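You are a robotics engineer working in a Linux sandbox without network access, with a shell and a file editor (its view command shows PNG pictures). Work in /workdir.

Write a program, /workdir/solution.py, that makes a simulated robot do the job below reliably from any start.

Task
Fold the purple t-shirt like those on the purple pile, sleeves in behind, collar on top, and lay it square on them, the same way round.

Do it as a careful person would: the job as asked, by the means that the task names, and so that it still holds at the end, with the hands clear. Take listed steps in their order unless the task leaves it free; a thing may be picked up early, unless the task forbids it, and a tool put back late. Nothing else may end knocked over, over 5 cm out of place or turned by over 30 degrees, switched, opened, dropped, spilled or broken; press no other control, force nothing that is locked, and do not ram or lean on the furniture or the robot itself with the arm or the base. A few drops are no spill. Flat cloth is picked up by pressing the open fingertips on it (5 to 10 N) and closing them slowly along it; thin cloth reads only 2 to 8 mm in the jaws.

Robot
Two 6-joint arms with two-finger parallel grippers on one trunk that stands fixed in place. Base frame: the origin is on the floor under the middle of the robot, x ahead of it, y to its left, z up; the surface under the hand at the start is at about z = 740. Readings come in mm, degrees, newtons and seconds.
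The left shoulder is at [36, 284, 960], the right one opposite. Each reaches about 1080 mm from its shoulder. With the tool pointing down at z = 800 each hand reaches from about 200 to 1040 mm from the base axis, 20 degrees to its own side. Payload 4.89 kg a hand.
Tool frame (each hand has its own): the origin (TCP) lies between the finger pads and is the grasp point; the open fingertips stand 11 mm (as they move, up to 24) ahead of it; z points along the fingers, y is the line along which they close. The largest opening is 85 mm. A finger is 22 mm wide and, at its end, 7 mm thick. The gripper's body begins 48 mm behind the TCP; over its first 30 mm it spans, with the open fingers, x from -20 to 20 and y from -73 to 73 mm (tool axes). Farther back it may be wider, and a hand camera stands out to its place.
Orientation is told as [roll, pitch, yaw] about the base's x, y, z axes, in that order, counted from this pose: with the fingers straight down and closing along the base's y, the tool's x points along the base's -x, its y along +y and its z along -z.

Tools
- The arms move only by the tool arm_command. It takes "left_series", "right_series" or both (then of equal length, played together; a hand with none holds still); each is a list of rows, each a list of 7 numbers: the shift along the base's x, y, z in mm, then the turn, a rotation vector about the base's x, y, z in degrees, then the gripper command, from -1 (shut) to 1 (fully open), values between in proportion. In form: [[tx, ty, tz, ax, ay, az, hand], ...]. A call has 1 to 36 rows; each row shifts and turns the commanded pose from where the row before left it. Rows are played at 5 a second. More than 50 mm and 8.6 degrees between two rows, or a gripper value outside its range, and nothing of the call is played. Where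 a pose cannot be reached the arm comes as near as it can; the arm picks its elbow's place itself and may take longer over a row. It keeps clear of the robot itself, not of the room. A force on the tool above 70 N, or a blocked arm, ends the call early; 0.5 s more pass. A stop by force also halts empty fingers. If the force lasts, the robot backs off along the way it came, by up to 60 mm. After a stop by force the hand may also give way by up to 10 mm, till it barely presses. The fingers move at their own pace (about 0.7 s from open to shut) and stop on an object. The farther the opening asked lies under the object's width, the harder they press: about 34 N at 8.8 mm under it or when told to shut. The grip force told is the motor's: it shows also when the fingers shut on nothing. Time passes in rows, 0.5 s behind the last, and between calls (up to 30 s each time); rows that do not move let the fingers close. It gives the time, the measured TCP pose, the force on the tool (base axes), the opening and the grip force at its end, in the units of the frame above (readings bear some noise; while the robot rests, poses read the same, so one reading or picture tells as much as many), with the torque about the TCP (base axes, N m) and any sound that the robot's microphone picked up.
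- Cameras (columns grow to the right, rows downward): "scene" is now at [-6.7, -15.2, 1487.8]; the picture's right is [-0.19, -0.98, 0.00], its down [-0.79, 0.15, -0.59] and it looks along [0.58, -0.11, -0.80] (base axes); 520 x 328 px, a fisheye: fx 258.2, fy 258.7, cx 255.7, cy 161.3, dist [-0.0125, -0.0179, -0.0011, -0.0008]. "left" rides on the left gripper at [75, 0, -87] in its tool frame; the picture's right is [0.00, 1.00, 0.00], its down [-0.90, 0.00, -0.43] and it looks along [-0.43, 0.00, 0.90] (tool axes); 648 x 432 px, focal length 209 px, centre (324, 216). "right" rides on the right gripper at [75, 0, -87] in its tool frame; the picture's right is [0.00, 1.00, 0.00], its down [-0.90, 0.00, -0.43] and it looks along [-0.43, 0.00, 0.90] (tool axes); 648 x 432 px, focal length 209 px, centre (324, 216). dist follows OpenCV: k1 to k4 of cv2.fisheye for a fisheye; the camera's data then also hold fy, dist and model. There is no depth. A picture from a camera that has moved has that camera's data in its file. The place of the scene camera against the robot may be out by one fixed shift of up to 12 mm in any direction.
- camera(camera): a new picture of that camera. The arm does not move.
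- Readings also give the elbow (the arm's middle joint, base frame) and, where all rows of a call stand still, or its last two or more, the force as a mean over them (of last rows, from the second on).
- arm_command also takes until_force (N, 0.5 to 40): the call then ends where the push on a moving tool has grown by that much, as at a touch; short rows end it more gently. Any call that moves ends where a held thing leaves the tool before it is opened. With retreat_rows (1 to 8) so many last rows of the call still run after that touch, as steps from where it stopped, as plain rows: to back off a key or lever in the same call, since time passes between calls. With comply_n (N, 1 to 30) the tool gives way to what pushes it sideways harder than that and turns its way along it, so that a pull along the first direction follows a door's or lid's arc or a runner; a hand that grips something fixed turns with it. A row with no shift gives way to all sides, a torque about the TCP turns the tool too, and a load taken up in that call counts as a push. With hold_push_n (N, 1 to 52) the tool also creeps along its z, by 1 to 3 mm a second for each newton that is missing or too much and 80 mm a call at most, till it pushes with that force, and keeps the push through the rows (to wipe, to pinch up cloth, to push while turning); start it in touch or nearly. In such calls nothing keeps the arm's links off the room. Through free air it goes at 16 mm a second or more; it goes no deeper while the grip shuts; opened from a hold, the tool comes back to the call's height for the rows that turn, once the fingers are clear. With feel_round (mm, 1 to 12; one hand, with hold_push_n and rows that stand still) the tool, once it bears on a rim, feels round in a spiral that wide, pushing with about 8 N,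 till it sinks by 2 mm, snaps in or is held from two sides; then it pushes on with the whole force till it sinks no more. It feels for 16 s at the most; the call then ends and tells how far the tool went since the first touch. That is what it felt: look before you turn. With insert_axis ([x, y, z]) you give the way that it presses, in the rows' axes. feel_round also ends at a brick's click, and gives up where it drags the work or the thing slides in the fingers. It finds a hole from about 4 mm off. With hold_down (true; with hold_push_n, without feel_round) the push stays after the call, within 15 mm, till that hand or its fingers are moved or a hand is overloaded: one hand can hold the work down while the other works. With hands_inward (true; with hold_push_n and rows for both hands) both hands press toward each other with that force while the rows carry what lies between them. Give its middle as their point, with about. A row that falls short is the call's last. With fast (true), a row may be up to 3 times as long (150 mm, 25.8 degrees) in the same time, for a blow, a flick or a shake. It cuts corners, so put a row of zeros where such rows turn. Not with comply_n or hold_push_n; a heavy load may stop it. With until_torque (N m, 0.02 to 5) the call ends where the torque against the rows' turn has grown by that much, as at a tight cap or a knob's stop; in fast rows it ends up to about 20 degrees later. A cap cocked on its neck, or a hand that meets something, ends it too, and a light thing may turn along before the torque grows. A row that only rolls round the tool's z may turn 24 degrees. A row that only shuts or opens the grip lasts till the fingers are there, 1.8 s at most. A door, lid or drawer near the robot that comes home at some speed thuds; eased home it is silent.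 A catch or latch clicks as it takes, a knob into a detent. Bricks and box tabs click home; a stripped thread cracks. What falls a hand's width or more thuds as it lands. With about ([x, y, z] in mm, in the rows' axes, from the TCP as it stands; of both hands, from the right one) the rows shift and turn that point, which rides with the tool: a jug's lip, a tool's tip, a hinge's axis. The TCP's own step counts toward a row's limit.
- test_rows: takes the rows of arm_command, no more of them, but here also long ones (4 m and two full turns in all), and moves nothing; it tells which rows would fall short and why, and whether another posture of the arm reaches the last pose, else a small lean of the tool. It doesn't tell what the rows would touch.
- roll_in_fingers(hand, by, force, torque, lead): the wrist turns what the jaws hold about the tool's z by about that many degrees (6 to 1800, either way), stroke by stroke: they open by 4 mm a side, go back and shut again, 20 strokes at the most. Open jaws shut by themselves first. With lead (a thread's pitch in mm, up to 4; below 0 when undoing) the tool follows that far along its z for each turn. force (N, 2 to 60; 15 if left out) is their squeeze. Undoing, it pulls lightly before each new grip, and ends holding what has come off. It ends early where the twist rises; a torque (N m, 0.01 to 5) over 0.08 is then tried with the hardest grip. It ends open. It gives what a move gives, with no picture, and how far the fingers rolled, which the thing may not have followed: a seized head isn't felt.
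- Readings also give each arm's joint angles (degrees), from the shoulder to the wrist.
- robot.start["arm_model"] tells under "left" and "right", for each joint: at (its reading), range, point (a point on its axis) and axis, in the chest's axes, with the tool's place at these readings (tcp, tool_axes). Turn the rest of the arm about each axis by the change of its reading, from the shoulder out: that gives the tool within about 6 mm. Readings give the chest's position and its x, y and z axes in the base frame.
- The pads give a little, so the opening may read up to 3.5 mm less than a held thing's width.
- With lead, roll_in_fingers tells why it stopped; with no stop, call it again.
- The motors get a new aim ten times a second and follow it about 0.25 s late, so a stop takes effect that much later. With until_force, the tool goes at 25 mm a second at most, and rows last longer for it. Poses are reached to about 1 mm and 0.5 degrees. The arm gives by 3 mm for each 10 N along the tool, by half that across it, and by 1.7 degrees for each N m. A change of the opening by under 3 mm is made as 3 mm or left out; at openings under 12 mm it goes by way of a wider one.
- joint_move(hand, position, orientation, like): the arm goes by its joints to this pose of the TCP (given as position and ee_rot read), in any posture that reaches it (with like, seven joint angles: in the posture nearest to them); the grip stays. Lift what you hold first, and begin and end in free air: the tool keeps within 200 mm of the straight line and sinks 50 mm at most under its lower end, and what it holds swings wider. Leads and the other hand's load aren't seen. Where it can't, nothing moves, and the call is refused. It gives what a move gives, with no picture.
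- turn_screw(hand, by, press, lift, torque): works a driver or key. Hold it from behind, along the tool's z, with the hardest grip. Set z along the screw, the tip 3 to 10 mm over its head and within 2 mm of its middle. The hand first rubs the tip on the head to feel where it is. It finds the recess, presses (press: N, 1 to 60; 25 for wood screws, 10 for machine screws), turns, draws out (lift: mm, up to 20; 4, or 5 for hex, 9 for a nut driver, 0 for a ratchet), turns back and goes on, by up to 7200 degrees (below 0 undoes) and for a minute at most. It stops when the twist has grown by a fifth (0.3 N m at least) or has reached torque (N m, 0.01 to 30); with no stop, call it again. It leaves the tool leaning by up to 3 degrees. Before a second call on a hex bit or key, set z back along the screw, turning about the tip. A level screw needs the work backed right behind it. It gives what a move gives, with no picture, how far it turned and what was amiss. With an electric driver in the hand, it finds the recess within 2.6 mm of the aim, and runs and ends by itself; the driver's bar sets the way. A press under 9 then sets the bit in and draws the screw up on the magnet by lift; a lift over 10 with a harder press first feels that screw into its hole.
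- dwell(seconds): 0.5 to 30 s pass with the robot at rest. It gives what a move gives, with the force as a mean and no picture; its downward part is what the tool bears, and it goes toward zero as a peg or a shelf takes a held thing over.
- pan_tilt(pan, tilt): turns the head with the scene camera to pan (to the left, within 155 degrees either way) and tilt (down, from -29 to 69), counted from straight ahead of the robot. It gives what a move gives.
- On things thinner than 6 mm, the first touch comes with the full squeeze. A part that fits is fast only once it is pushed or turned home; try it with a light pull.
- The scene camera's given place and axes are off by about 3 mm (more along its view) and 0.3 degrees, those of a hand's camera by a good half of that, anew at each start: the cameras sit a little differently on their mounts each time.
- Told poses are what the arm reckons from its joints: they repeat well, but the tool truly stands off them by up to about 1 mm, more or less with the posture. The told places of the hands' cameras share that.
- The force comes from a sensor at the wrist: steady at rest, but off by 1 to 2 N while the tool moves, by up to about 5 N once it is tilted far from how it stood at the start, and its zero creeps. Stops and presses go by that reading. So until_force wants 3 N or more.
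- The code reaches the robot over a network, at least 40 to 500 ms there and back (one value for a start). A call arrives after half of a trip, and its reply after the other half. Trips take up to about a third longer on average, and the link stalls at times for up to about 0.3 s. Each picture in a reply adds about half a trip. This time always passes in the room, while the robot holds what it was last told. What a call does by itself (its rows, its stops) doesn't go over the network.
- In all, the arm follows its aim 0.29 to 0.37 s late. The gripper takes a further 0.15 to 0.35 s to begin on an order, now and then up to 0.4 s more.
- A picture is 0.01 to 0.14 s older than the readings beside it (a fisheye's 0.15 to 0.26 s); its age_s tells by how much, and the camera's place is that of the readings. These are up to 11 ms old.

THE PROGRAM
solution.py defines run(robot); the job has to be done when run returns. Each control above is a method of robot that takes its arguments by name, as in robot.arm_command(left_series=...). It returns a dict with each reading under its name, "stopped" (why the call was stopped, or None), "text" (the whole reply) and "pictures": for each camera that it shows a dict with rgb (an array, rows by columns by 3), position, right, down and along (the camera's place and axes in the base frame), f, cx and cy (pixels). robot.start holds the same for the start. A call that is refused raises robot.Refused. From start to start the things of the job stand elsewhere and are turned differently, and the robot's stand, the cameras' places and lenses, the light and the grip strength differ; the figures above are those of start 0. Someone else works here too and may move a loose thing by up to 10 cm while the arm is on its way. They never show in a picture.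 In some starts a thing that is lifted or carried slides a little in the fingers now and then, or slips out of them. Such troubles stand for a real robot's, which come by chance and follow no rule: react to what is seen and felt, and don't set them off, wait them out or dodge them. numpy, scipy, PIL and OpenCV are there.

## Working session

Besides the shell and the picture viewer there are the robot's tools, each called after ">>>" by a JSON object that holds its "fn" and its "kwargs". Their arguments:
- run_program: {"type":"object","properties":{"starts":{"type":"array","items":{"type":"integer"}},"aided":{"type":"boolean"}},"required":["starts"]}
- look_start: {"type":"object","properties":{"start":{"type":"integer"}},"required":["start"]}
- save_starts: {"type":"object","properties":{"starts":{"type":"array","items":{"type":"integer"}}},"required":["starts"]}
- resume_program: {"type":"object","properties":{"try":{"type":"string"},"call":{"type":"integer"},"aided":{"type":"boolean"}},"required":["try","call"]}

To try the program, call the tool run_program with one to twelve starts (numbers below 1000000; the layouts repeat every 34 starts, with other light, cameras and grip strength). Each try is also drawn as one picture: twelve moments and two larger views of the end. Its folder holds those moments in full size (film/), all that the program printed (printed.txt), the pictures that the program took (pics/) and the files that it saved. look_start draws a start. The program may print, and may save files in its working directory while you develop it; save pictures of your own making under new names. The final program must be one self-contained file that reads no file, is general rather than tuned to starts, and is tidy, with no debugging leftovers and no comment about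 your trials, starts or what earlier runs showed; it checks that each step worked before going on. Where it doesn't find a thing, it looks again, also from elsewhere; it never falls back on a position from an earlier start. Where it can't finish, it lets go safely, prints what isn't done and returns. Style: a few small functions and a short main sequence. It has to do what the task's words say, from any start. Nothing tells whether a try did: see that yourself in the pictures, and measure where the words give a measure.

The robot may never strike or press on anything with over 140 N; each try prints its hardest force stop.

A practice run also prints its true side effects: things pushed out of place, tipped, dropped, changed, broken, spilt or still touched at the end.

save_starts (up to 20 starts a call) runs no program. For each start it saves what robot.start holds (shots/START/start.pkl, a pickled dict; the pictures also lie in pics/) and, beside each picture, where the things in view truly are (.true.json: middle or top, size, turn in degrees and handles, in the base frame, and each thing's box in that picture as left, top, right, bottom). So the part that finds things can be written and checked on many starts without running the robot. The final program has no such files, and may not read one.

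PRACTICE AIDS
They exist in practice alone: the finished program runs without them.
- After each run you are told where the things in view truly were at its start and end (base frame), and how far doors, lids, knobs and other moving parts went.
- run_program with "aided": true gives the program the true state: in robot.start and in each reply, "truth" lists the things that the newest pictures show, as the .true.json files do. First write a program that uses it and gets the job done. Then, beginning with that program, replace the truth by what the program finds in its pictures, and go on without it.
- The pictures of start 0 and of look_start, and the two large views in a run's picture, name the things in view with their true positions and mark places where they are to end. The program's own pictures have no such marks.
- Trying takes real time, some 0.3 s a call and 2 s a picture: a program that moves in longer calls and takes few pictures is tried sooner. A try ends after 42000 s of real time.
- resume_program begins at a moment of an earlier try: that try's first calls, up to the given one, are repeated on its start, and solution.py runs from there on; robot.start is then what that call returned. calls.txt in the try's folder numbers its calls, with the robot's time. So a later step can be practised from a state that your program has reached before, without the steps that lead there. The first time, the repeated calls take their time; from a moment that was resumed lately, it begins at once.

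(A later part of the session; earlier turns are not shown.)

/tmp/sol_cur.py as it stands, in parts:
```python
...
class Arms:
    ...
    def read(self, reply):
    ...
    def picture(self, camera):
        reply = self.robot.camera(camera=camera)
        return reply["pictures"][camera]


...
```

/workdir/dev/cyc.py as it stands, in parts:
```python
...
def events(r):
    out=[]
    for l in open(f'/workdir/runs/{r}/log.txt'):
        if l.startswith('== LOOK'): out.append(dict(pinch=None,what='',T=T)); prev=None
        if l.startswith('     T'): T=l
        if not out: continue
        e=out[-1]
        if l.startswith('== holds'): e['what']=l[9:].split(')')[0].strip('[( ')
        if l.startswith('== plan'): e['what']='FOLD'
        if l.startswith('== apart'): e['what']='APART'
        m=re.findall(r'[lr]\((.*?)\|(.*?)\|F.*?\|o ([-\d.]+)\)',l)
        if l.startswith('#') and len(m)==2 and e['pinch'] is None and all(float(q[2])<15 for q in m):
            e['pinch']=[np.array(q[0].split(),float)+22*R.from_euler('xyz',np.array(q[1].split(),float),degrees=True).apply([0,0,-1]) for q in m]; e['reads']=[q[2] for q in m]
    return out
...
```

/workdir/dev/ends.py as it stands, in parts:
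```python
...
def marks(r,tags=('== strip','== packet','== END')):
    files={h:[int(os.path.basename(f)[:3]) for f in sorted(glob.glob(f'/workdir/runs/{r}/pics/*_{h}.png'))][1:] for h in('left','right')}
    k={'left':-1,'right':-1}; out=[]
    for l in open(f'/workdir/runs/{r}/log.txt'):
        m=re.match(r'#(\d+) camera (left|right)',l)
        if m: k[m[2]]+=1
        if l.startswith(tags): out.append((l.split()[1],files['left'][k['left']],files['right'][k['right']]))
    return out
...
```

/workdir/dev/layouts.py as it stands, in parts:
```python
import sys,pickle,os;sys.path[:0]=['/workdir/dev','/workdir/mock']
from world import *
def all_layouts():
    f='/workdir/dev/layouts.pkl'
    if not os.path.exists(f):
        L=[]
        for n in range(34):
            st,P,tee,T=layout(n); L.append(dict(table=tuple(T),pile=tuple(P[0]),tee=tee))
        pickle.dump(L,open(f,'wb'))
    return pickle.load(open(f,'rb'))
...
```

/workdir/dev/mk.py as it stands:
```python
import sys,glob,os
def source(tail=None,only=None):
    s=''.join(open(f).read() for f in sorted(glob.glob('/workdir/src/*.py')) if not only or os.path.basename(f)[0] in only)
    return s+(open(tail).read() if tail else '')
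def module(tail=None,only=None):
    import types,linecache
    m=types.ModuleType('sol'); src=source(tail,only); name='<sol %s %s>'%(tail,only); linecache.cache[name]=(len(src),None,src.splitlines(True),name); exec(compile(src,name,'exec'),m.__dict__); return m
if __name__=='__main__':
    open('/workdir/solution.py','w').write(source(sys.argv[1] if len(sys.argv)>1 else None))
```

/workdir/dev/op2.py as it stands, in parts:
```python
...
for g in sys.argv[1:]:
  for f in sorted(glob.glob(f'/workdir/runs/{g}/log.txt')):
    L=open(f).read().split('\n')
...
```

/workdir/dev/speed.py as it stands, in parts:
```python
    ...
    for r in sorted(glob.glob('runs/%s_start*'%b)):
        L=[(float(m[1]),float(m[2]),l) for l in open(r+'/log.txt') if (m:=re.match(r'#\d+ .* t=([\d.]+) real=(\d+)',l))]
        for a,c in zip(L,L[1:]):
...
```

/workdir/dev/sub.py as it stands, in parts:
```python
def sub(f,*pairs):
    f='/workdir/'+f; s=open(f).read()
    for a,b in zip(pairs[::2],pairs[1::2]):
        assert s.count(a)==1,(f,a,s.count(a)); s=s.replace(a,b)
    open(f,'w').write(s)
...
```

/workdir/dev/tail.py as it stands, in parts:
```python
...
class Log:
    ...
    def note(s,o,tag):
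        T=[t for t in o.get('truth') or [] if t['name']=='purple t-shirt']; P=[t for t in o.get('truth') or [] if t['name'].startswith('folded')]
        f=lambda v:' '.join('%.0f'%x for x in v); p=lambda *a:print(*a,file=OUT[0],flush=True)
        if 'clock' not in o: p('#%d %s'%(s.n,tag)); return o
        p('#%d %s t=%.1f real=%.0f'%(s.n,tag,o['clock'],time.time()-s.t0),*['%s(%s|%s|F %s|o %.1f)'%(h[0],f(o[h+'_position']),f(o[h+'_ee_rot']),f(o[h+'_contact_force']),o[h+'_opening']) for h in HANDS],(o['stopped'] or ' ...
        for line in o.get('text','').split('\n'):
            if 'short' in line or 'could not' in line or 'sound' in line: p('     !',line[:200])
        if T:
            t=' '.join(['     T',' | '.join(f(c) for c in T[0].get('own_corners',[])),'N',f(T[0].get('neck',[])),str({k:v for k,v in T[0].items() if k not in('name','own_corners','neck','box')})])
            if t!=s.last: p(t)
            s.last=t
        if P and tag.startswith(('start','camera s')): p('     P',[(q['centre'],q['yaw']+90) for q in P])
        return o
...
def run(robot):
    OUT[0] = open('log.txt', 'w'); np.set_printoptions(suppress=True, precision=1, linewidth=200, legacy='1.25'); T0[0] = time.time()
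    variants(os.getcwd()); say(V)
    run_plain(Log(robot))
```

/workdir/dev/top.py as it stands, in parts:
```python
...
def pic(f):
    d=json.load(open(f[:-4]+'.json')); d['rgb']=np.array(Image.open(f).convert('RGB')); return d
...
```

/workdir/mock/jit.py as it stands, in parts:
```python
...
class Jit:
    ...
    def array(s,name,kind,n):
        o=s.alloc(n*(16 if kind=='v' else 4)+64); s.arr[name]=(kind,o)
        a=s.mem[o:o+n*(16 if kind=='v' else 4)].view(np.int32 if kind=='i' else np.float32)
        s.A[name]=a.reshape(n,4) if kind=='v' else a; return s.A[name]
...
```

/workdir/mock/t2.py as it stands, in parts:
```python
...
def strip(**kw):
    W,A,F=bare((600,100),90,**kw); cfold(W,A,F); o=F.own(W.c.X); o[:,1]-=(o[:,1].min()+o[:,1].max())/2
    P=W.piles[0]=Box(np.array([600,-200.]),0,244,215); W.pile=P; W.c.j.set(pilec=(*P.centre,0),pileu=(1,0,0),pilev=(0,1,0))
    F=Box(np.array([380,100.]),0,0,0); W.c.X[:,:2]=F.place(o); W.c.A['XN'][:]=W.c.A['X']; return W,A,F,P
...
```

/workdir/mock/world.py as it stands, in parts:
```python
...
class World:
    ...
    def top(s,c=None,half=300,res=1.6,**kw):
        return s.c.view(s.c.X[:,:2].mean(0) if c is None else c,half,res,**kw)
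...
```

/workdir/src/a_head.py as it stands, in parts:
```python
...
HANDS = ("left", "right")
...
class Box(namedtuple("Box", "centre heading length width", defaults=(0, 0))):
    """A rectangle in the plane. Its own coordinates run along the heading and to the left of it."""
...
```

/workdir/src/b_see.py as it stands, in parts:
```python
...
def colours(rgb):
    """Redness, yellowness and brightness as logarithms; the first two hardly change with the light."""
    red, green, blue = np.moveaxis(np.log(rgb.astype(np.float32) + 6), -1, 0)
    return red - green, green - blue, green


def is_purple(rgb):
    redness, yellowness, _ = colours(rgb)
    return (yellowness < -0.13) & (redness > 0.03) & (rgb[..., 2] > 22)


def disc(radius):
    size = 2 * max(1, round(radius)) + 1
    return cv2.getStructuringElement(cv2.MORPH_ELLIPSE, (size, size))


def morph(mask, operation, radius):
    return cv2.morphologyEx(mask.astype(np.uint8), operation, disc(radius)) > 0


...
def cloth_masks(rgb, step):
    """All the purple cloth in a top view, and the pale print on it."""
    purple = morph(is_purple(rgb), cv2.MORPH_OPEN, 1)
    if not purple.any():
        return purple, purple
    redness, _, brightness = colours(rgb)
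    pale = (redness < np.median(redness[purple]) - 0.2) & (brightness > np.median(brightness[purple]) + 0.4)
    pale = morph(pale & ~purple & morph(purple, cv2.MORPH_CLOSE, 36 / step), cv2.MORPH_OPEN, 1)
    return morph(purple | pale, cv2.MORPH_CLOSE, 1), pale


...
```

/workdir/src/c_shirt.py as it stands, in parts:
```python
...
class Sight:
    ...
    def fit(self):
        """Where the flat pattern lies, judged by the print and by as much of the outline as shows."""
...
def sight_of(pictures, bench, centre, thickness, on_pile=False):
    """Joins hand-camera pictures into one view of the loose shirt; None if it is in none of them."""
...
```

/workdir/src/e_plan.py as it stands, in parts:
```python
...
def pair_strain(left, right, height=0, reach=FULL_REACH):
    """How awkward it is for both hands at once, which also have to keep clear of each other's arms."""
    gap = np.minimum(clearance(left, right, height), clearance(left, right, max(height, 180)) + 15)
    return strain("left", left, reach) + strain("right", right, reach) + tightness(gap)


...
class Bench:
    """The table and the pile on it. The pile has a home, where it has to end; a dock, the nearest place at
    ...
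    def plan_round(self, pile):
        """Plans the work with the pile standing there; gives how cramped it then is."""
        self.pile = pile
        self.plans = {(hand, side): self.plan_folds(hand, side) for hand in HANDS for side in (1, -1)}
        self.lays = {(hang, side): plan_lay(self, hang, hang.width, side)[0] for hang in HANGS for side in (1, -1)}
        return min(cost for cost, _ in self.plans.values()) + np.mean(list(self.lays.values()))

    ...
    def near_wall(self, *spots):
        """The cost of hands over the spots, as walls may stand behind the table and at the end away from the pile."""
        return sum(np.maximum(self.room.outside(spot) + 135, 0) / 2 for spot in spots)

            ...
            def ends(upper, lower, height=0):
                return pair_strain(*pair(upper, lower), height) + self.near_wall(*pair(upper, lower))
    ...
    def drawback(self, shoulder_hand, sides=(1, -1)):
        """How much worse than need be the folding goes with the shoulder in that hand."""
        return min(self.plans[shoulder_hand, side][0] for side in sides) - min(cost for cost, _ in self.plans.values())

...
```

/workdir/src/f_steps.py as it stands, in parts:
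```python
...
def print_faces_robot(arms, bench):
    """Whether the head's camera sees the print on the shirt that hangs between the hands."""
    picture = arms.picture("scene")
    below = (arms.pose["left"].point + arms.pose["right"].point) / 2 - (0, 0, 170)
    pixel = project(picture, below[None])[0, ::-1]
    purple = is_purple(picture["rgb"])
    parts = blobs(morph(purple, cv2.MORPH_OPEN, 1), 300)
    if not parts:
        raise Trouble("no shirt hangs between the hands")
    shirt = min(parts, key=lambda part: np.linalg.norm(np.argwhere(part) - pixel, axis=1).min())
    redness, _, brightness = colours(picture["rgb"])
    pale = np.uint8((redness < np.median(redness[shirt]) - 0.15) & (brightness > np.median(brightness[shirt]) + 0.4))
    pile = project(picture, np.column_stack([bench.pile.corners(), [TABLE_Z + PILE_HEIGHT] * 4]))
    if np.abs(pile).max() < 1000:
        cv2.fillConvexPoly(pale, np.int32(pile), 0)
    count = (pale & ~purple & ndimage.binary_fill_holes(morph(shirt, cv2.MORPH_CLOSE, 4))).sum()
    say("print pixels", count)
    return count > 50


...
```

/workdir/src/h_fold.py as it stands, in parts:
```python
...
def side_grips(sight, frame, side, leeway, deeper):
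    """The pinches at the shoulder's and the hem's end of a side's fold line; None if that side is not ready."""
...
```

View /tmp/m.png

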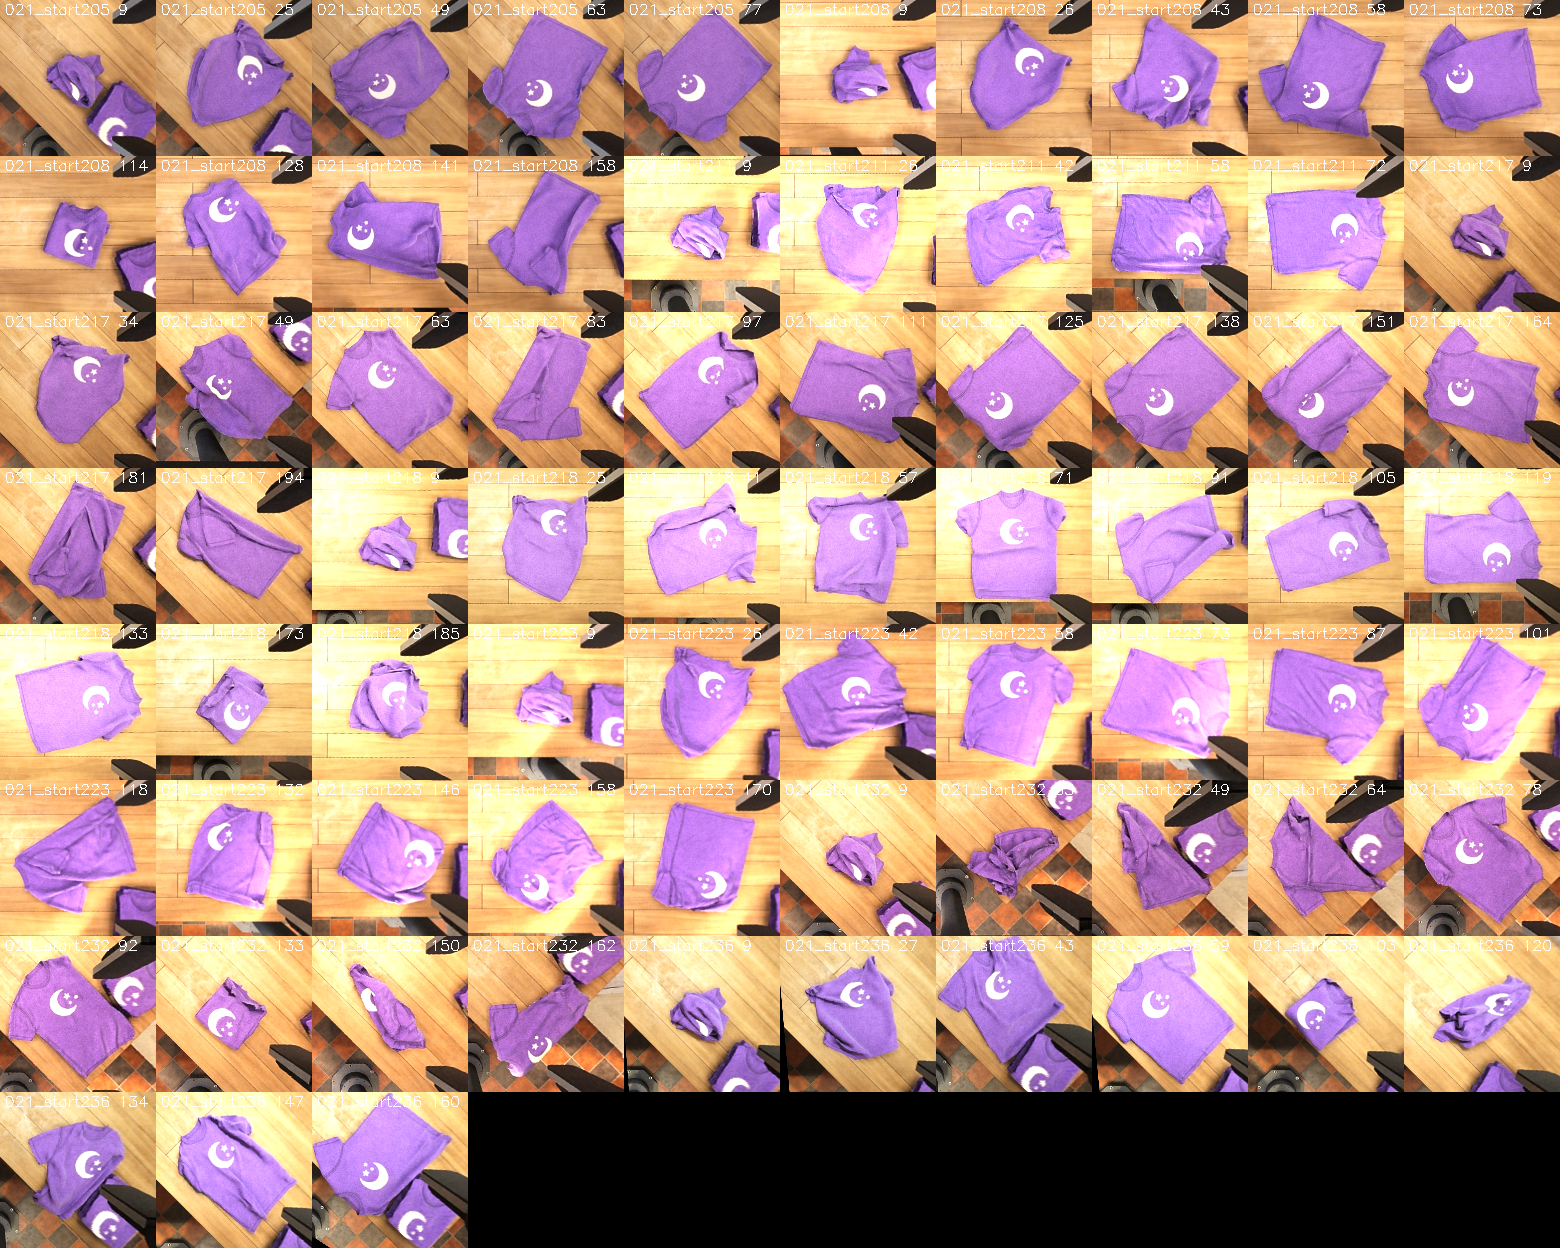

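```bash
cd /workdir; cat > dev/seq.py <<'E'
"""python3 dev/seq.py RUNGLOB...: one line per run: hangs (S shoulders, D side, H hem, A any, P apart) with doubts, and fold outcomes"""
import sys,glob,re
N={'455':'S','400':'D','490':'H','510':'A'}
for g in sys.argv[1:]:
  for f in sorted(glob.glob(f'/workdir/runs/{g}/log.txt')):
    s=''; t=''
    for l in open(f):
        m=re.search(r' t=([\d.]+) real=(\d+)',l)
        if m: t=m[1]+'/'+m[2]
        if not l.startswith('=='): continue
        w=l.split()
        if w[1]=='holds':
            m=re.search(r'\(([\d.]+), (\d+)\)',l); s+=' '+(N[m[2]]+'%.0f'%float(m[1]) if m else 'one')
        elif w[1]=='lay': s+='' if w[-2]==w[-3] else '!'
        elif w[1]=='apart': s+=' P'
        elif w[1]=='plan': s+=' [1'
        elif w[1]=='grips': s+='2'
        elif w[1]=='slide': s+='3'
        elif w[1]=='op4': s+='4'
        elif w[1]=='END': s+=' OK]' if l.strip().endswith('[]') else ' bad]'
        elif w[1]=='TROUBLE': s+=' x:'+''.join(x[0] for x in w[2:])+']'
        elif w[1]=='missed': s+='m'
    print(f[14:-8].replace('_start',' '),s,' |',t)
E
python3 dev/seq.py '016_*' '017_*' '018_*' '021_*'
cat > /tmp/c1.py <<'E'
import sys,glob,os; sys.path[:0]=['/workdir/dev','/workdir']
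import top,ends,numpy as np,cv2,solution as S
for d in sorted(glob.glob('/workdir/runs/02[01]_*')+glob.glob('/workdir/runs/018_*')):
    r=os.path.basename(d); out=[]
    for t,a,b in ends.marks(r,('== LOOK',))[1:]:
        for n in (a,b):
            rgb=top.pic(glob.glob(f'{d}/pics/%03d_*.png'%n)[0])['rgb'][:238]; p=S.morph(S.is_purple(rgb),cv2.MORPH_OPEN,2)
            if p.sum()<2000: continue
            out.append(np.median(rgb[p],0))
    if out: out=np.array(out); k=out[:,1].argmax(); j=out[:,1].argmin(); print(r,'brightest',out[k],np.round(S.colours(out[k]),2),'darkest',out[j],np.round(S.colours(out[j]),2))
E
python3 /tmp/c1.py
```

```text
016 102  A8 H8 [123 bad]  | 186.6/4250
016 106  A8 H7 S2 [1 x:apmtc] [1 x:tcsoahws] A10 S4 [1 x:tosdnlf]  | 244.2/4967
016 111  A8 H8 S3 [1 x:tcsoahws] D4 D4  | 184.3/3985
016 115  A8 D8 H4 [12 x:thwsotwttc] S2 H5  | 199.8/4460
016 118  A8 H5 [1 x:tosdnlf] A10 [1 x:tcsoahws]  | 188.8/4359
016 122  A8 H4 S3 S2 [123 bad]  | 231.6/5026
016 127  A8 H5 [123 OK]  | 197.7/4731
016 133  A8 H5 [123m3 bad]  | 209.7/4815
017 138  A8 H6 [1 x:otulothwc] [1 x:tcsoahws] S3 [1234 bad]  | 296.2/4998
017 141  A8 H6 S5 H4 [1234 bad]  | 267.3/4918
017 143  A8 H9 S4 H4 [1 x:otulothwc] [1234 bad]  | 272.9/5110
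017 144  A8 A11 A11 [1 x:otulothwc] [1 x:tosdnlf] D5 [1234 bad]  | 265.4/5043
017 146  A8 H5 [1234 bad] x:apmtc]  | 202.0/4245
017 148  A8 H7 S2 H4 [1 x:otulothwc] [1234 bad]  | 278.4/4969
017 155  A8 H6 D8 S3 [1234 OK]  | 262.9/4593
017 165  A8 D11 D3 [1234 bad] x:apmtc]  | 234.9/4481
018 171  A8! A11 A11! A11 S4 H6! A11 A9! H7 S4! H6 A12! A10  | 420.5/5146
018 173  A8 H7 A12 S3 [123 x:tsinfs] P H7 [1234 OK]  | 453.5/5139
018 176  A8 H8 x:apmtc] D5 D5 [1234 OK]  | 238.9/3485
018 181  A8 H7 D4 [1 x:tosdnlf] S2 D4 [1234 OK]  | 292.8/3986
018 187  A8 H8 A11 H6 [123 x:tsinfs] P D9 [1234 OK]  | 416.8/5138
018 191  A8 H7 [123 x:tsinfs] P H6 [1234 OK]  | 339.7/4584
018 193  A8 H7! A12 A10! A11 S3! D6! D4 D3! D3 A10! S4 H7!  | 450.2/5156
018 202  A8 H6 [1234 OK]  | 189.1/2865
021 205  A11 H8 S5 H3 [1234 OK] OK]  | 315.6/3601
021 208  A8 H8 S4 S3 [123 x:tsinfs] P D4 [1 x:tfsinfs]  | 347.8/5041
021 211  A9 H8 D8 D5 [1234 OK] OK]  | 265.3/3740
021 217  A8 H8 D8 [1 x:tosdnlf] S2 D4 S2 H3 S1 D3 [1 x:tosdnlf] D4  | 445.8/5448
021 218  A9 H5 A11 H4 [1 x:tosdnlf] S1 D5 S2 [123 x:tsinfs] P  | 388.3/5371
021 223  A8 H9 S4 D4 D3 S3 [1 x:tosdnlf] H5 A13 S5 H8  | 388.7/5348
021 232  A8 A11! A11! S3 D4 [123 x:tsinfs] P x:tcs] A8  | 397.2/5308
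021 236  A9 H12 S2 [123 x:tsinfs] P x:tcs] A10 S2 D4 [1234 bad] bad]  | 519.8/6486
018_start171 brightest [190. 145. 222.] [ 0.26 -0.41  5.02] darkest [157. 111. 183.] [ 0.33 -0.48  4.76]
018_start173 brightest [192. 135. 216.] [ 0.34 -0.45  4.95] darkest [158. 110. 175.] [ 0.35 -0.44  4.75]
018_start176 brightest [181. 129. 206.] [ 0.33 -0.45  4.91] darkest [145. 100. 167.] [ 0.35 -0.49  4.66]
018_start181 brightest [192. 143. 223.] [ 0.28 -0.43  5.  ] darkest [155. 115. 191.] [ 0.29 -0.49  4.8 ]
018_start187 brightest [165. 111. 183.] [ 0.38 -0.48  4.76] darkest [131.  90. 148.] [ 0.36 -0.47  4.56]
018_start191 brightest [237. 170. 250.] [ 0.32 -0.37  5.17] darkest [176. 116. 177.] [ 0.4  -0.41  4.8 ]
018_start193 brightest [217. 163. 240.] [ 0.28 -0.38  5.13] darkest [182. 133. 194.] [ 0.3  -0.36  4.93]
018_start202 brightest [192. 134. 205.] [ 0.35 -0.41  4.94] darkest [181. 124. 183.] [ 0.36 -0.37  4.87]
021_start205 brightest [159. 121. 199.] [ 0.26 -0.48  4.84] darkest [132.  95. 174.] [ 0.31 -0.58  4.62]
021_start208 brightest [182. 133. 216.] [ 0.3  -0.47  4.93] darkest [149. 102. 168.] [ 0.36 -0.48  4.68]
021_start211 brightest [216. 162. 253.] [ 0.28 -0.43  5.12] darkest [174. 120. 185.] [ 0.36 -0.42  4.84]
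021_start217 brightest [204. 146. 215.] [ 0.32 -0.37  5.02] darkest [159. 109. 175.] [ 0.36 -0.45  4.74]
021_start218 brightest [221. 172. 245.] [ 0.24 -0.34  5.18] darkest [199. 144. 218.] [ 0.31 -0.4   5.01]
021_start223 brightest [216. 154. 249.] [ 0.33 -0.47  5.08] darkest [173. 113. 186.] [ 0.41 -0.48  4.78]
021_start232 brightest [198. 139. 209.] [ 0.34 -0.39  4.98] darkest [160. 109. 171.] [ 0.37 -0.43  4.74]
021_start236 brightest [199. 154. 239.] [ 0.25 -0.43  5.08] darkest [151. 110. 180.] [ 0.3  -0.47  4.75]
```

```bash
cd /workdir; cat > /tmp/c2.py <<'E'
import sys,glob,os; sys.path[:0]=['/workdir/dev','/workdir']
import top,ends,numpy as np,cv2,solution as S
from scipy import ndimage
for d in sorted(glob.glob('/workdir/runs/02[01]_*')+glob.glob('/workdir/runs/018_*')):
    r=os.path.basename(d); out=[]
    for t,a,b in ends.marks(r,('== LOOK','== packet','== END'))[1:]:
        for n in (a,b):
            rgb=top.pic(glob.glob(f'{d}/pics/%03d_*.png'%n)[0])['rgb'][:238]; p=S.morph(S.is_purple(rgb),cv2.MORPH_OPEN,1)
            if p.sum()<2000: continue
            hole=S.morph(ndimage.binary_fill_holes(p)&~p,cv2.MORPH_ERODE,2); w=S.morph(p,cv2.MORPH_DILATE,12)&~S.morph(ndimage.binary_fill_holes(p),cv2.MORPH_DILATE,4)
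            if hole.sum()<60: continue
            c=np.array(S.colours(rgb)); out.append(np.r_[np.median(c[:,p],1),np.median(c[:,hole],1),np.median(c[:,w],1)])
    if out:
        out=np.array(out)
        for k in (out[:,2].argmax(),out[:,2].argmin()): print(r[9:],'shirt %.2f %.2f %.2f print %.2f %.2f %.2f wood %.2f %.2f %.2f'%tuple(out[k]))
E
python3 /tmp/c2.py
```

```text
171 shirt 0.26 -0.43 5.00 print 0.00 0.00 5.56 wood 0.14 0.29 5.34
171 shirt 0.33 -0.47 4.76 print 0.01 0.02 5.50 wood 0.21 0.30 5.13
173 shirt 0.34 -0.45 4.95 print 0.00 0.01 5.56 wood 0.21 0.32 5.29
173 shirt 0.35 -0.45 4.75 print 0.01 0.06 5.50 wood 0.23 0.33 5.12
176 shirt 0.32 -0.46 4.88 print 0.00 0.02 5.56 wood 0.24 0.31 5.08
176 shirt 0.35 -0.48 4.65 print 0.02 0.08 5.52 wood 0.27 0.34 4.96
181 shirt 0.28 -0.43 5.00 print 0.00 0.00 5.56 wood 0.19 0.29 5.27
181 shirt 0.28 -0.49 4.80 print -0.01 0.01 5.48 wood 0.19 0.27 5.08
187 shirt 0.37 -0.47 4.83 print 0.00 0.00 5.56 wood 0.28 0.31 5.18
187 shirt 0.36 -0.49 4.56 print 0.01 0.08 5.44 wood 0.27 0.35 4.95
191 shirt 0.32 -0.37 5.17 print 0.00 0.00 5.56 wood 0.08 0.39 5.48
191 shirt 0.40 -0.41 4.80 print 0.03 0.05 5.53 wood 0.26 0.39 5.16
193 shirt 0.27 -0.38 5.13 print 0.01 0.00 5.55 wood 0.13 0.32 5.42
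193 shirt 0.30 -0.37 4.93 print 0.02 0.03 5.48 wood 0.15 0.28 5.30
202 shirt 0.35 -0.38 4.92 print 0.00 0.02 5.56 wood 0.26 0.38 5.15
202 shirt 0.34 -0.41 4.78 print 0.00 0.04 5.56 wood 0.25 0.35 5.12
205 shirt 0.26 -0.48 4.84 print 0.00 0.00 5.51 wood 0.17 0.26 5.14
205 shirt 0.31 -0.58 4.62 print 0.03 0.03 5.42 wood 0.19 0.26 4.99
208 shirt 0.31 -0.47 4.91 print 0.00 0.00 5.56 wood 0.21 0.29 5.21
208 shirt 0.37 -0.49 4.68 print 0.01 0.04 5.47 wood 0.22 0.33 5.08
211 shirt 0.28 -0.42 5.12 print 0.00 0.00 5.56 wood 0.12 0.29 5.44
211 shirt 0.36 -0.38 4.80 print 0.03 0.06 5.40 wood 0.29 0.40 4.96
217 shirt 0.32 -0.38 5.02 print 0.00 0.00 5.56 wood 0.20 0.33 5.33
217 shirt 0.36 -0.45 4.74 print 0.04 0.08 5.52 wood 0.22 0.34 5.09
218 shirt 0.25 -0.35 5.16 print 0.00 0.00 5.56 wood 0.12 0.29 5.42
218 shirt 0.29 -0.37 5.02 print 0.01 -0.01 5.52 wood 0.19 0.29 5.18
223 shirt 0.35 -0.40 5.04 print 0.00 0.00 5.56 wood 0.19 0.34 5.37
223 shirt 0.40 -0.47 4.78 print 0.05 0.08 5.51 wood 0.27 0.35 5.22
232 shirt 0.36 -0.43 4.93 print 0.00 0.00 5.56 wood 0.21 0.32 5.30
232 shirt 0.46 -0.43 4.74 print 0.09 0.06 5.47 wood 0.30 0.39 5.12
236 shirt 0.25 -0.43 5.08 print 0.00 0.00 5.56 wood 0.15 0.29 5.34
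236 shirt 0.29 -0.45 4.79 print -0.00 0.04 5.54 wood 0.20 0.35 5.11
```

```bash
cd /workdir; for r in 021_start232 021_start236 021_start218 021_start208; do echo $r; grep -A12 "apart reads" runs/$r/log.txt | grep -v "^     [TP]" | cut -c1-250; done
```

```text
021_start232
== apart reads [4.5, 5.1]
#116 arm_co  t=298.4 real=4220 l(821 101 1261|-19 -11 47|F 1 0 -1|o 3.8) r(783 -45 1261|-17 -11 76|F 1 1 -2|o 4.8) 
#117 arm_co  t=300.3 real=4263 l(828 120 1260|-19 -11 48|F 1 -0 -1|o 3.8) r(779 -64 1261|-15 -10 76|F 0 -0 -2|o 0.0) stopped in row 3 (left hand): the force on the tool changed by as much as was asked; the commanded pose now lies on the 
== TROUBLE the cloth slipped
#118 arm_co  t=301.9 real=4286 l(827 119 1260|-19 -11 48|F 1 0 -1|o 3.8) r(779 -63 1261|-15 -10 76|F 1 -0 -2|o 33.9) 
#119 arm_co  t=303.3 real=4309 l(827 119 1260|-19 -11 48|F 1 -0 -1|o 3.8) r(764 -68 1372|-28 -16 79|F 2 0 -3|o 33.9) 
#120 arm_co  t=306.4 real=4352 l(827 120 1261|-19 -11 48|F 1 -0 -1|o 3.8) r(439 -449 1183|0 0 -0|F 1 0 -1|o 84.8) 
#121 arm_co  t=313.2 real=4490 l(881 100 778|-0 0 46|F -1 0 1|o 3.8) r(440 -449 1182|0 0 -0|F 0 1 -0|o 84.8) 
021_start236
== apart reads [6.3, 4.8]
#86 arm_co  t=245.5 real=3227 l(834 -106 1256|-42 -12 51|F 1 0 -1|o 4.8) r(805 -257 1264|-11 -3 76|F -1 0 0|o 4.4) 
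#87 arm_co  t=247.6 real=3273 l(839 -89 1257|-42 -12 51|F 1 -0 -0|o 0.0) r(801 -274 1263|-11 -3 75|F -1 0 -0|o 4.0) stopped in row 3 (left hand): the force on the tool changed by as much as was asked; the commanded pose now lies on the 
== TROUBLE the cloth slipped
#88 arm_co  t=249.4 real=3310 l(839 -89 1257|-42 -12 51|F 1 -0 0|o 34.0) r(801 -274 1263|-10 -3 75|F -0 1 -1|o 4.0) 
#89 arm_co  t=251.1 real=3342 l(814 -78 1360|-50 -15 53|F 1 -1 -0|o 34.0) r(801 -274 1263|-10 -3 75|F -1 0 -0|o 4.0) 
#90 arm_co  t=255.1 real=3414 l(440 450 1181|0 -0 0|F 0 -0 0|o 85.3) r(801 -274 1263|-10 -3 75|F -1 1 -0|o 4.0) 
#91 arm_co  t=261.1 real=3530 l(440 450 1181|0 0 0|F 0 -0 0|o 85.3) r(899 -608 778|0 0 75|F -1 0 1|o 4.0) 
021_start218
== apart reads [3.3, 3.3]
#151 arm_co  t=347.8 real=4960 l(612 173 1263|-0 0 -90|F 0 -1 -1|o 3.3) r(612 25 1263|-2 -1 90|F 1 0 -0|o 2.3) 
#152 arm_co  t=350.1 real=5030 l(612 202 1264|0 0 -90|F 0 -4 -0|o 3.3) r(613 -3 1264|-2 -1 90|F 1 3 0|o 2.3) stopped in row 4 (left hand): the force on the tool changed by as much as was asked; the commanded pose now lies on the 
#153 camera scene
== print pixels 606
== lay 1.0 Box(centre=array([ 798.7, -168.7]), heading=105, length=0, width=0) -1 -1 196.5707156319791
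#154 arm_co  t=357.9 real=5295 l(886 -140 771|15 17 -163|F -0 0 2|o 3.3) r(704 -194 772|0 -0 15|F 2 1 1|o 2.3) 
#155 arm_co  t=359.6 real=5327 l(886 -140 772|15 17 -163|F 0 -2 2|o 34.0) r(704 -194 772|0 0 15|F 1 0 0|o 34.3) 
#156 arm_co  t=361.0 real=5343 l(874 -134 882|15 16 -163|F 1 -0 -1|o 34.0) r(704 -194 886|-0 -0 15|F 0 0 0|o 34.3) 
021_start208
== apart reads [4.0, 5.5]
#98 arm_co  t=259.5 real=3569 l(629 177 1264|-0 0 -75|F 0 0 -0|o 4.0) r(661 32 1262|-10 -2 105|F -1 -0 -0|o 3.3) 
#99 arm_co  t=261.9 real=3629 l(623 200 1264|-0 0 -75|F 1 -2 -0|o 4.0) r(669 7 1262|-9 -2 105|F -2 3 0|o 3.3) stopped in row 3 (right hand): the force on the tool changed by as much as was asked; the commanded pose now lies on the
#100 camera scene
== print pixels 508
== lay 1.1 Box(centre=array([748., 330.]), heading=210, length=0, width=0) -1 -1 189.94912321655693
#101 arm_co  t=269.9 real=3854 l(700 413 773|0 0 -60|F 0 -2 2|o 4.0) r(788 243 772|-20 -2 121|F -2 1 4|o 3.3) 
#102 arm_co  t=272.1 real=3935 l(700 413 771|0 0 -60|F 0 0 1|o 34.1) r(788 244 773|-20 -2 121|F -1 0 4|o 34.3) 
#103 arm_co  t=273.9 real=3972 l(701 413 887|0 0 -60|F 0 0 -0|o 34.1) r(780 237 884|-19 -1 121|F -1 0 0|o 34.3) 
```

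```bash
cd /workdir; rm -f /tmp/m.png; python3 dev/plans.py 28 13 19 32 6 | cut -c1-150
```

```text
any+- | hem | shoulders | side | left+- right+-
28 t18.1  92.0 34.2 | 77.7 30.4 | 52.8 17.5 | 44.4 20.5 | 26.8 42.6 27.0 19.4
13 t18.6  62.8 15.7 | 37.1 17.5 | 13.9  3.9 |  7.4  2.6 | 21.9 40.6  5.8  6.3
19 t12.9   3.0  1.2 |  8.2 10.8 | 10.0  7.2 |  0.5  0.2 | 13.4 69.9  7.4 17.4
32 t18.2  25.8 11.6 | 19.0 16.6 | 14.9  7.7 |  7.5  3.4 |  9.0 10.2 55.5 24.5
6 t17.4 109.4 28.0 | 95.8 29.2 | 60.4 18.2 | 41.7 18.6 | 25.2 68.4 20.8 22.3
```

View /tmp/m.png

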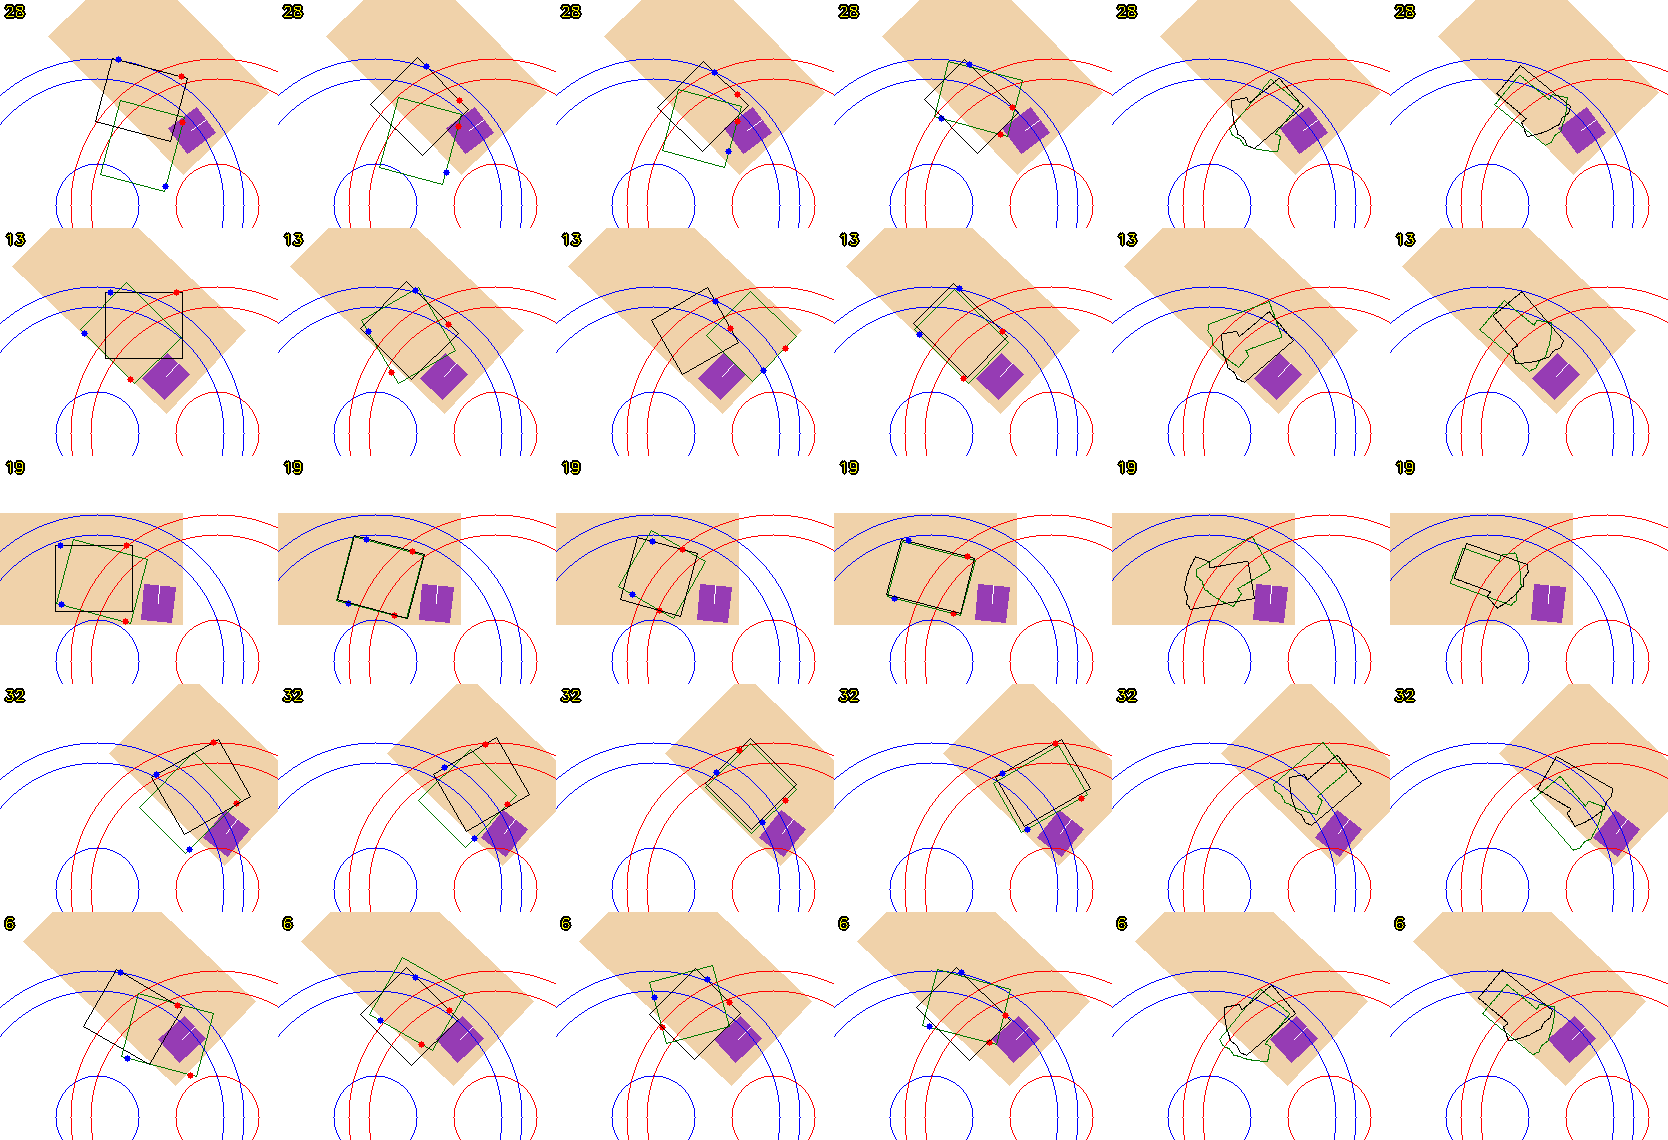

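```bash
cd /workdir
python3 - <<'E'
import sys; sys.path.insert(0,'dev')
from sub import sub,swap
# pale print
sub('src/a_head.py','''def disc(radius):''','''def is_pale(rgb, cloth):
    """Where the picture is nearly white, judged against the cloth in the same light."""
    redness, yellowness, brightness = colours(rgb)
    usual = np.median(brightness[cloth])
    return (redness < np.median(redness[cloth]) / 2) & (yellowness < 0.18) & (brightness > min(usual + 0.35, (usual + np.log(261)) / 2))


def disc(radius):''',
'''    redness, _, brightness = colours(rgb)
    pale = (redness < np.median(redness[purple]) - 0.2) & (brightness > np.median(brightness[purple]) + 0.4)
    pale = morph(pale & ~purple''','''    pale = morph(is_pale(rgb, purple) & ~purple''')
sub('src/f_steps.py','''    redness, _, brightness = colours(picture["rgb"])
    pale = np.uint8((redness < np.median(redness[shirt]) - 0.15) & (brightness > np.median(brightness[shirt]) + 0.4))
''','''    pale = np.uint8(is_pale(picture["rgb"], shirt))
''')
E
python3 dev/mk.py dev/tail.py
cat > dev/replay.py <<'E'
"""python3 dev/replay.py RUNGLOB...: offline decisions at each LOOK, and print pixels at each hang"""
import sys,glob,os,re; sys.path[:0]=['/workdir/dev','/workdir/mock','/workdir']
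import top,ends,numpy as np,solution as S,types
from layouts import all_layouts
from multiprocessing import Pool
def bench_of(r,plans=True):
    l=all_layouts()[int(r.split('start')[1])%34]; T=S.Box(*l['table']); P=S.Box(l['pile'][0],l['pile'][1],215,200)
    if not plans: return types.SimpleNamespace(table=T,pile=P)
    return S.Bench(T,P)
def pics(r,ns): return [top.pic(glob.glob(f'/workdir/runs/{r}/pics/%03d_*.png'%n)[0]) for n in ns]
def one(r):
    out=[]; S.say=lambda *a:out.append(' '.join(map(str,a))); b=bench_of(r); L=open(f'/workdir/runs/{r}/log.txt').read()
    if b.park and 'pushed' in L.split('== LOOK')[0]: b.plan_round(b.park)
    txt=f'{r} plans '+str({k[0][0]+str(k[1]):round(float(v[0]),1) for k,v in b.plans.items()})
    for t,a,c in ends.marks(r,('== LOOK',)):
        ps=pics(r,(a,c)); s=S.sight_of(ps,b,np.mean([p['position'][:2] for p in ps],0),4)
        if not s: continue
        f=s.fit(); txt+=f'\n {a} area {s.area/1000:.0f} print {s.print_area:.0f} chest {bool(s.chest)}'
        for side in (1,-1) if s.chest and s.area>115000 else ():
            out.clear(); g=S.side_grips(s,f,side,1.15,0); txt+=' | '+out[0][5:].replace('0.','.')
            for hands in (S.HANDS,S.HANDS[::-1]) if g else ():
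                G=dict(zip(hands,g[1])); sp=[G[h].spot for h in S.HANDS]; txt+=' %s %.1f+%.1f+%.1f'%(hands[0][0],S.pair_strain(*sp),b.near_wall(*sp)/2,b.drawback(hands[0],[side]))
    return txt
if __name__=='__main__':
    np.set_printoptions(suppress=True,precision=2,linewidth=200)
    for t in Pool(2).map(one,[os.path.basename(d) for g in sys.argv[1:] for d in sorted(glob.glob('/workdir/runs/'+g))]): print(t)
E
time python3 dev/replay.py '021_start21[78]' '021_start223' '021_start205' | sed -E 's/ +/ /g'
```

```text
021_start217 plans {'l1': 3.8, 'l-1': 41.0, 'r1': 3.5, 'r-1': 6.4}
 9 area 35 print 1406 chest False
 34 area 113 print 5112 chest True
 49 area 126 print 3106 chest True | 1 [1.06 1.56 1.86 .58 5.06 .7 ] | -1 [. .26 .74 .58 .18 .7 ] l 0.0+0.0+37.5 r 35.5+0.0+2.9
 63 area 156 print 5238 chest True | 1 [. . .22 .26 .12 . ] l 0.0+0.0+0.3 r 89.8+0.0+0.0 | -1 [. .83 .36 .26 .1 . ] l 2.7+0.0+37.5 r 117.0+0.0+2.9
 83 area 124 print 0 chest False
 97 area 133 print 5019 chest True | 1 [1.06 . .68 .62 .15 .08] l 106.7+0.0+0.3 r 11.5+0.0+0.0 | -1 [.1 . .5 .62 1.01 .08] l 76.2+0.0+37.5 r 0.0+0.0+2.9
 111 area 151 print 5012 chest True | 1 [2.01 . 1.14 .36 1.25 .31] | -1 [.2 . .68 .36 1.15 .31] l 69.2+0.0+37.5 r 0.0+0.0+2.9
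 125 area 153 print 5156 chest True | 1 [.21 . 1.15 1.62 .71 .04] | -1 [1.73 . 1.26 1.62 . .04]
 138 area 169 print 5500 chest True | 1 [. . .47 .36 1.82 .19] | -1 [. . .33 .36 .29 .19] l 23.6+0.0+37.5 r 90.9+0.0+2.9
 151 area 153 print 4588 chest True | 1 [1.9 . 1.17 2.04 1.05 .38] | -1 [.1 . 1.74 2.04 1.23 .38]
 164 area 152 print 4812 chest True | 1 [. . .76 1.03 .21 .07] l 0.0+0.0+0.3 r 96.7+0.0+0.0 | -1 [. . 1.12 1.03 .4 .07] l 0.0+0.0+37.5 r 77.3+0.0+2.9
 181 area 117 print 0 chest False
 194 area 118 print 0 chest False
021_start218 plans {'l1': 2.3, 'l-1': 8.4, 'r1': 3.3, 'r-1': 2.6}
 9 area 35 print 119 chest False
 25 area 117 print 3369 chest True | 1 [2.75 1.44 1.49 .8 .93 .36] | -1 [1.84 .13 .97 .8 2.82 .36]
 41 area 133 print 0 chest False
 57 area 140 print 4694 chest True | 1 [.63 . 1.34 1.04 1.64 .49] | -1 [.51 . 1.73 1.04 3.16 .49]
 71 area 157 print 4438 chest True | 1 [. . 1.04 .67 1.36 .22] | -1 [. .38 .71 .67 .84 .22] l 0.3+0.0+6.1 r 35.7+0.0+0.2
 91 area 125 print 0 chest False
 105 area 128 print 3950 chest True | 1 [. .19 .48 .45 1.78 .14] | -1 [.1 .26 2.31 .45 .03 .14]
 119 area 139 print 0 chest False
 133 area 155 print 3331 chest True | 1 [. . .48 .01 .25 .07] l 93.9+0.0+0.0 r 0.1+0.0+1.0 | -1 [.2 .06 .32 .01 .99 .07] l 83.3+0.0+6.1 r 0.0+0.0+0.2
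 173 area 53 print 4006 chest True
 185 area 76 print 4381 chest True
021_start223 plans {'l1': 13.4, 'l-1': 69.9, 'r1': 7.4, 'r-1': 17.4}
 9 area 34 print 375 chest False
 26 area 114 print 4719 chest True
 42 area 150 print 5219 chest True | 1 [. .62 .46 .79 1.02 1.21] | -1 [.1 .64 .57 .79 9.12 1.21]
 58 area 162 print 5094 chest True | 1 [. . .43 .86 .47 .19] l 69.8+0.0+6.0 r 68.4+0.0+0.0 | -1 [. . .74 .86 .9 .19] l 69.5+0.0+62.5 r 0.6+0.0+10.0
 73 area 163 print 4744 chest True | 1 [. . .27 .28 2.33 .5 ] | -1 [. . .26 .28 3.84 .5 ]
 87 area 158 print 5231 chest True | 1 [. .06 .36 .56 3.36 .62] | -1 [. . .31 .56 1.23 .62]
 101 area 160 print 5181 chest True | 1 [. . .26 .36 .54 .38] l 0.1+0.0+6.0 r 24.9+0.0+0.0 | -1 [. . .42 .36 2.01 .38]
 118 area 132 print 0 chest False
 132 area 118 print 4594 chest True | 1 [2.22 2.06 3.78 .1 2.49 .42] | -1 [.41 .9 1.35 .1 .37 .42]
 146 area 112 print 5044 chest True
 158 area 122 print 5356 chest True | 1 [. .75 2.68 1.5 4.44 .86] | -1 [. .26 1.77 1.5 2.42 .86]
 170 area 136 print 4244 chest True | 1 [. . 1.89 4.42 3.62 .73] | -1 [. .06 1.72 4.42 4. .73]
021_start205 plans {'l1': 19.8, 'l-1': 28.8, 'r1': 6.1, 'r-1': 6.7}
 9 area 35 print 312 chest False
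 25 area 93 print 3356 chest True
 49 area 145 print 4200 chest True | 1 [.85 .69 .93 1.21 1.24 .26] | -1 [1.22 .06 1.01 1.21 1.13 .26]
 63 area 154 print 4569 chest True | 1 [1.16 . .84 1. 2.26 .23] | -1 [1.02 . 1.01 1. .44 .23] l 0.5+0.0+22.7 r 91.6+0.0+0.6
 77 area 172 print 4706 chest True | 1 [. . .53 .29 .04 . ] l 0.0+0.0+13.7 r 78.0+0.0+0.0 | -1 [. . .46 .29 .03 . ] l 10.6+0.0+22.7 r 105.9+0.0+0.6Traceback (most recent call last):
  File "<stdin>", line 4, in <module>
  File "/workdir/dev/sub.py", line 4, in sub
    assert s.count(a)==1,(f,a,s.count(a)); s=s.replace(a,b)
           ^^^^^^^^^^^^^
AssertionError: ('/workdir/src/a_head.py', 'def disc(radius):', 0)

real	0m44.246s
user	1m6.812s
sys	0m2.943s
```

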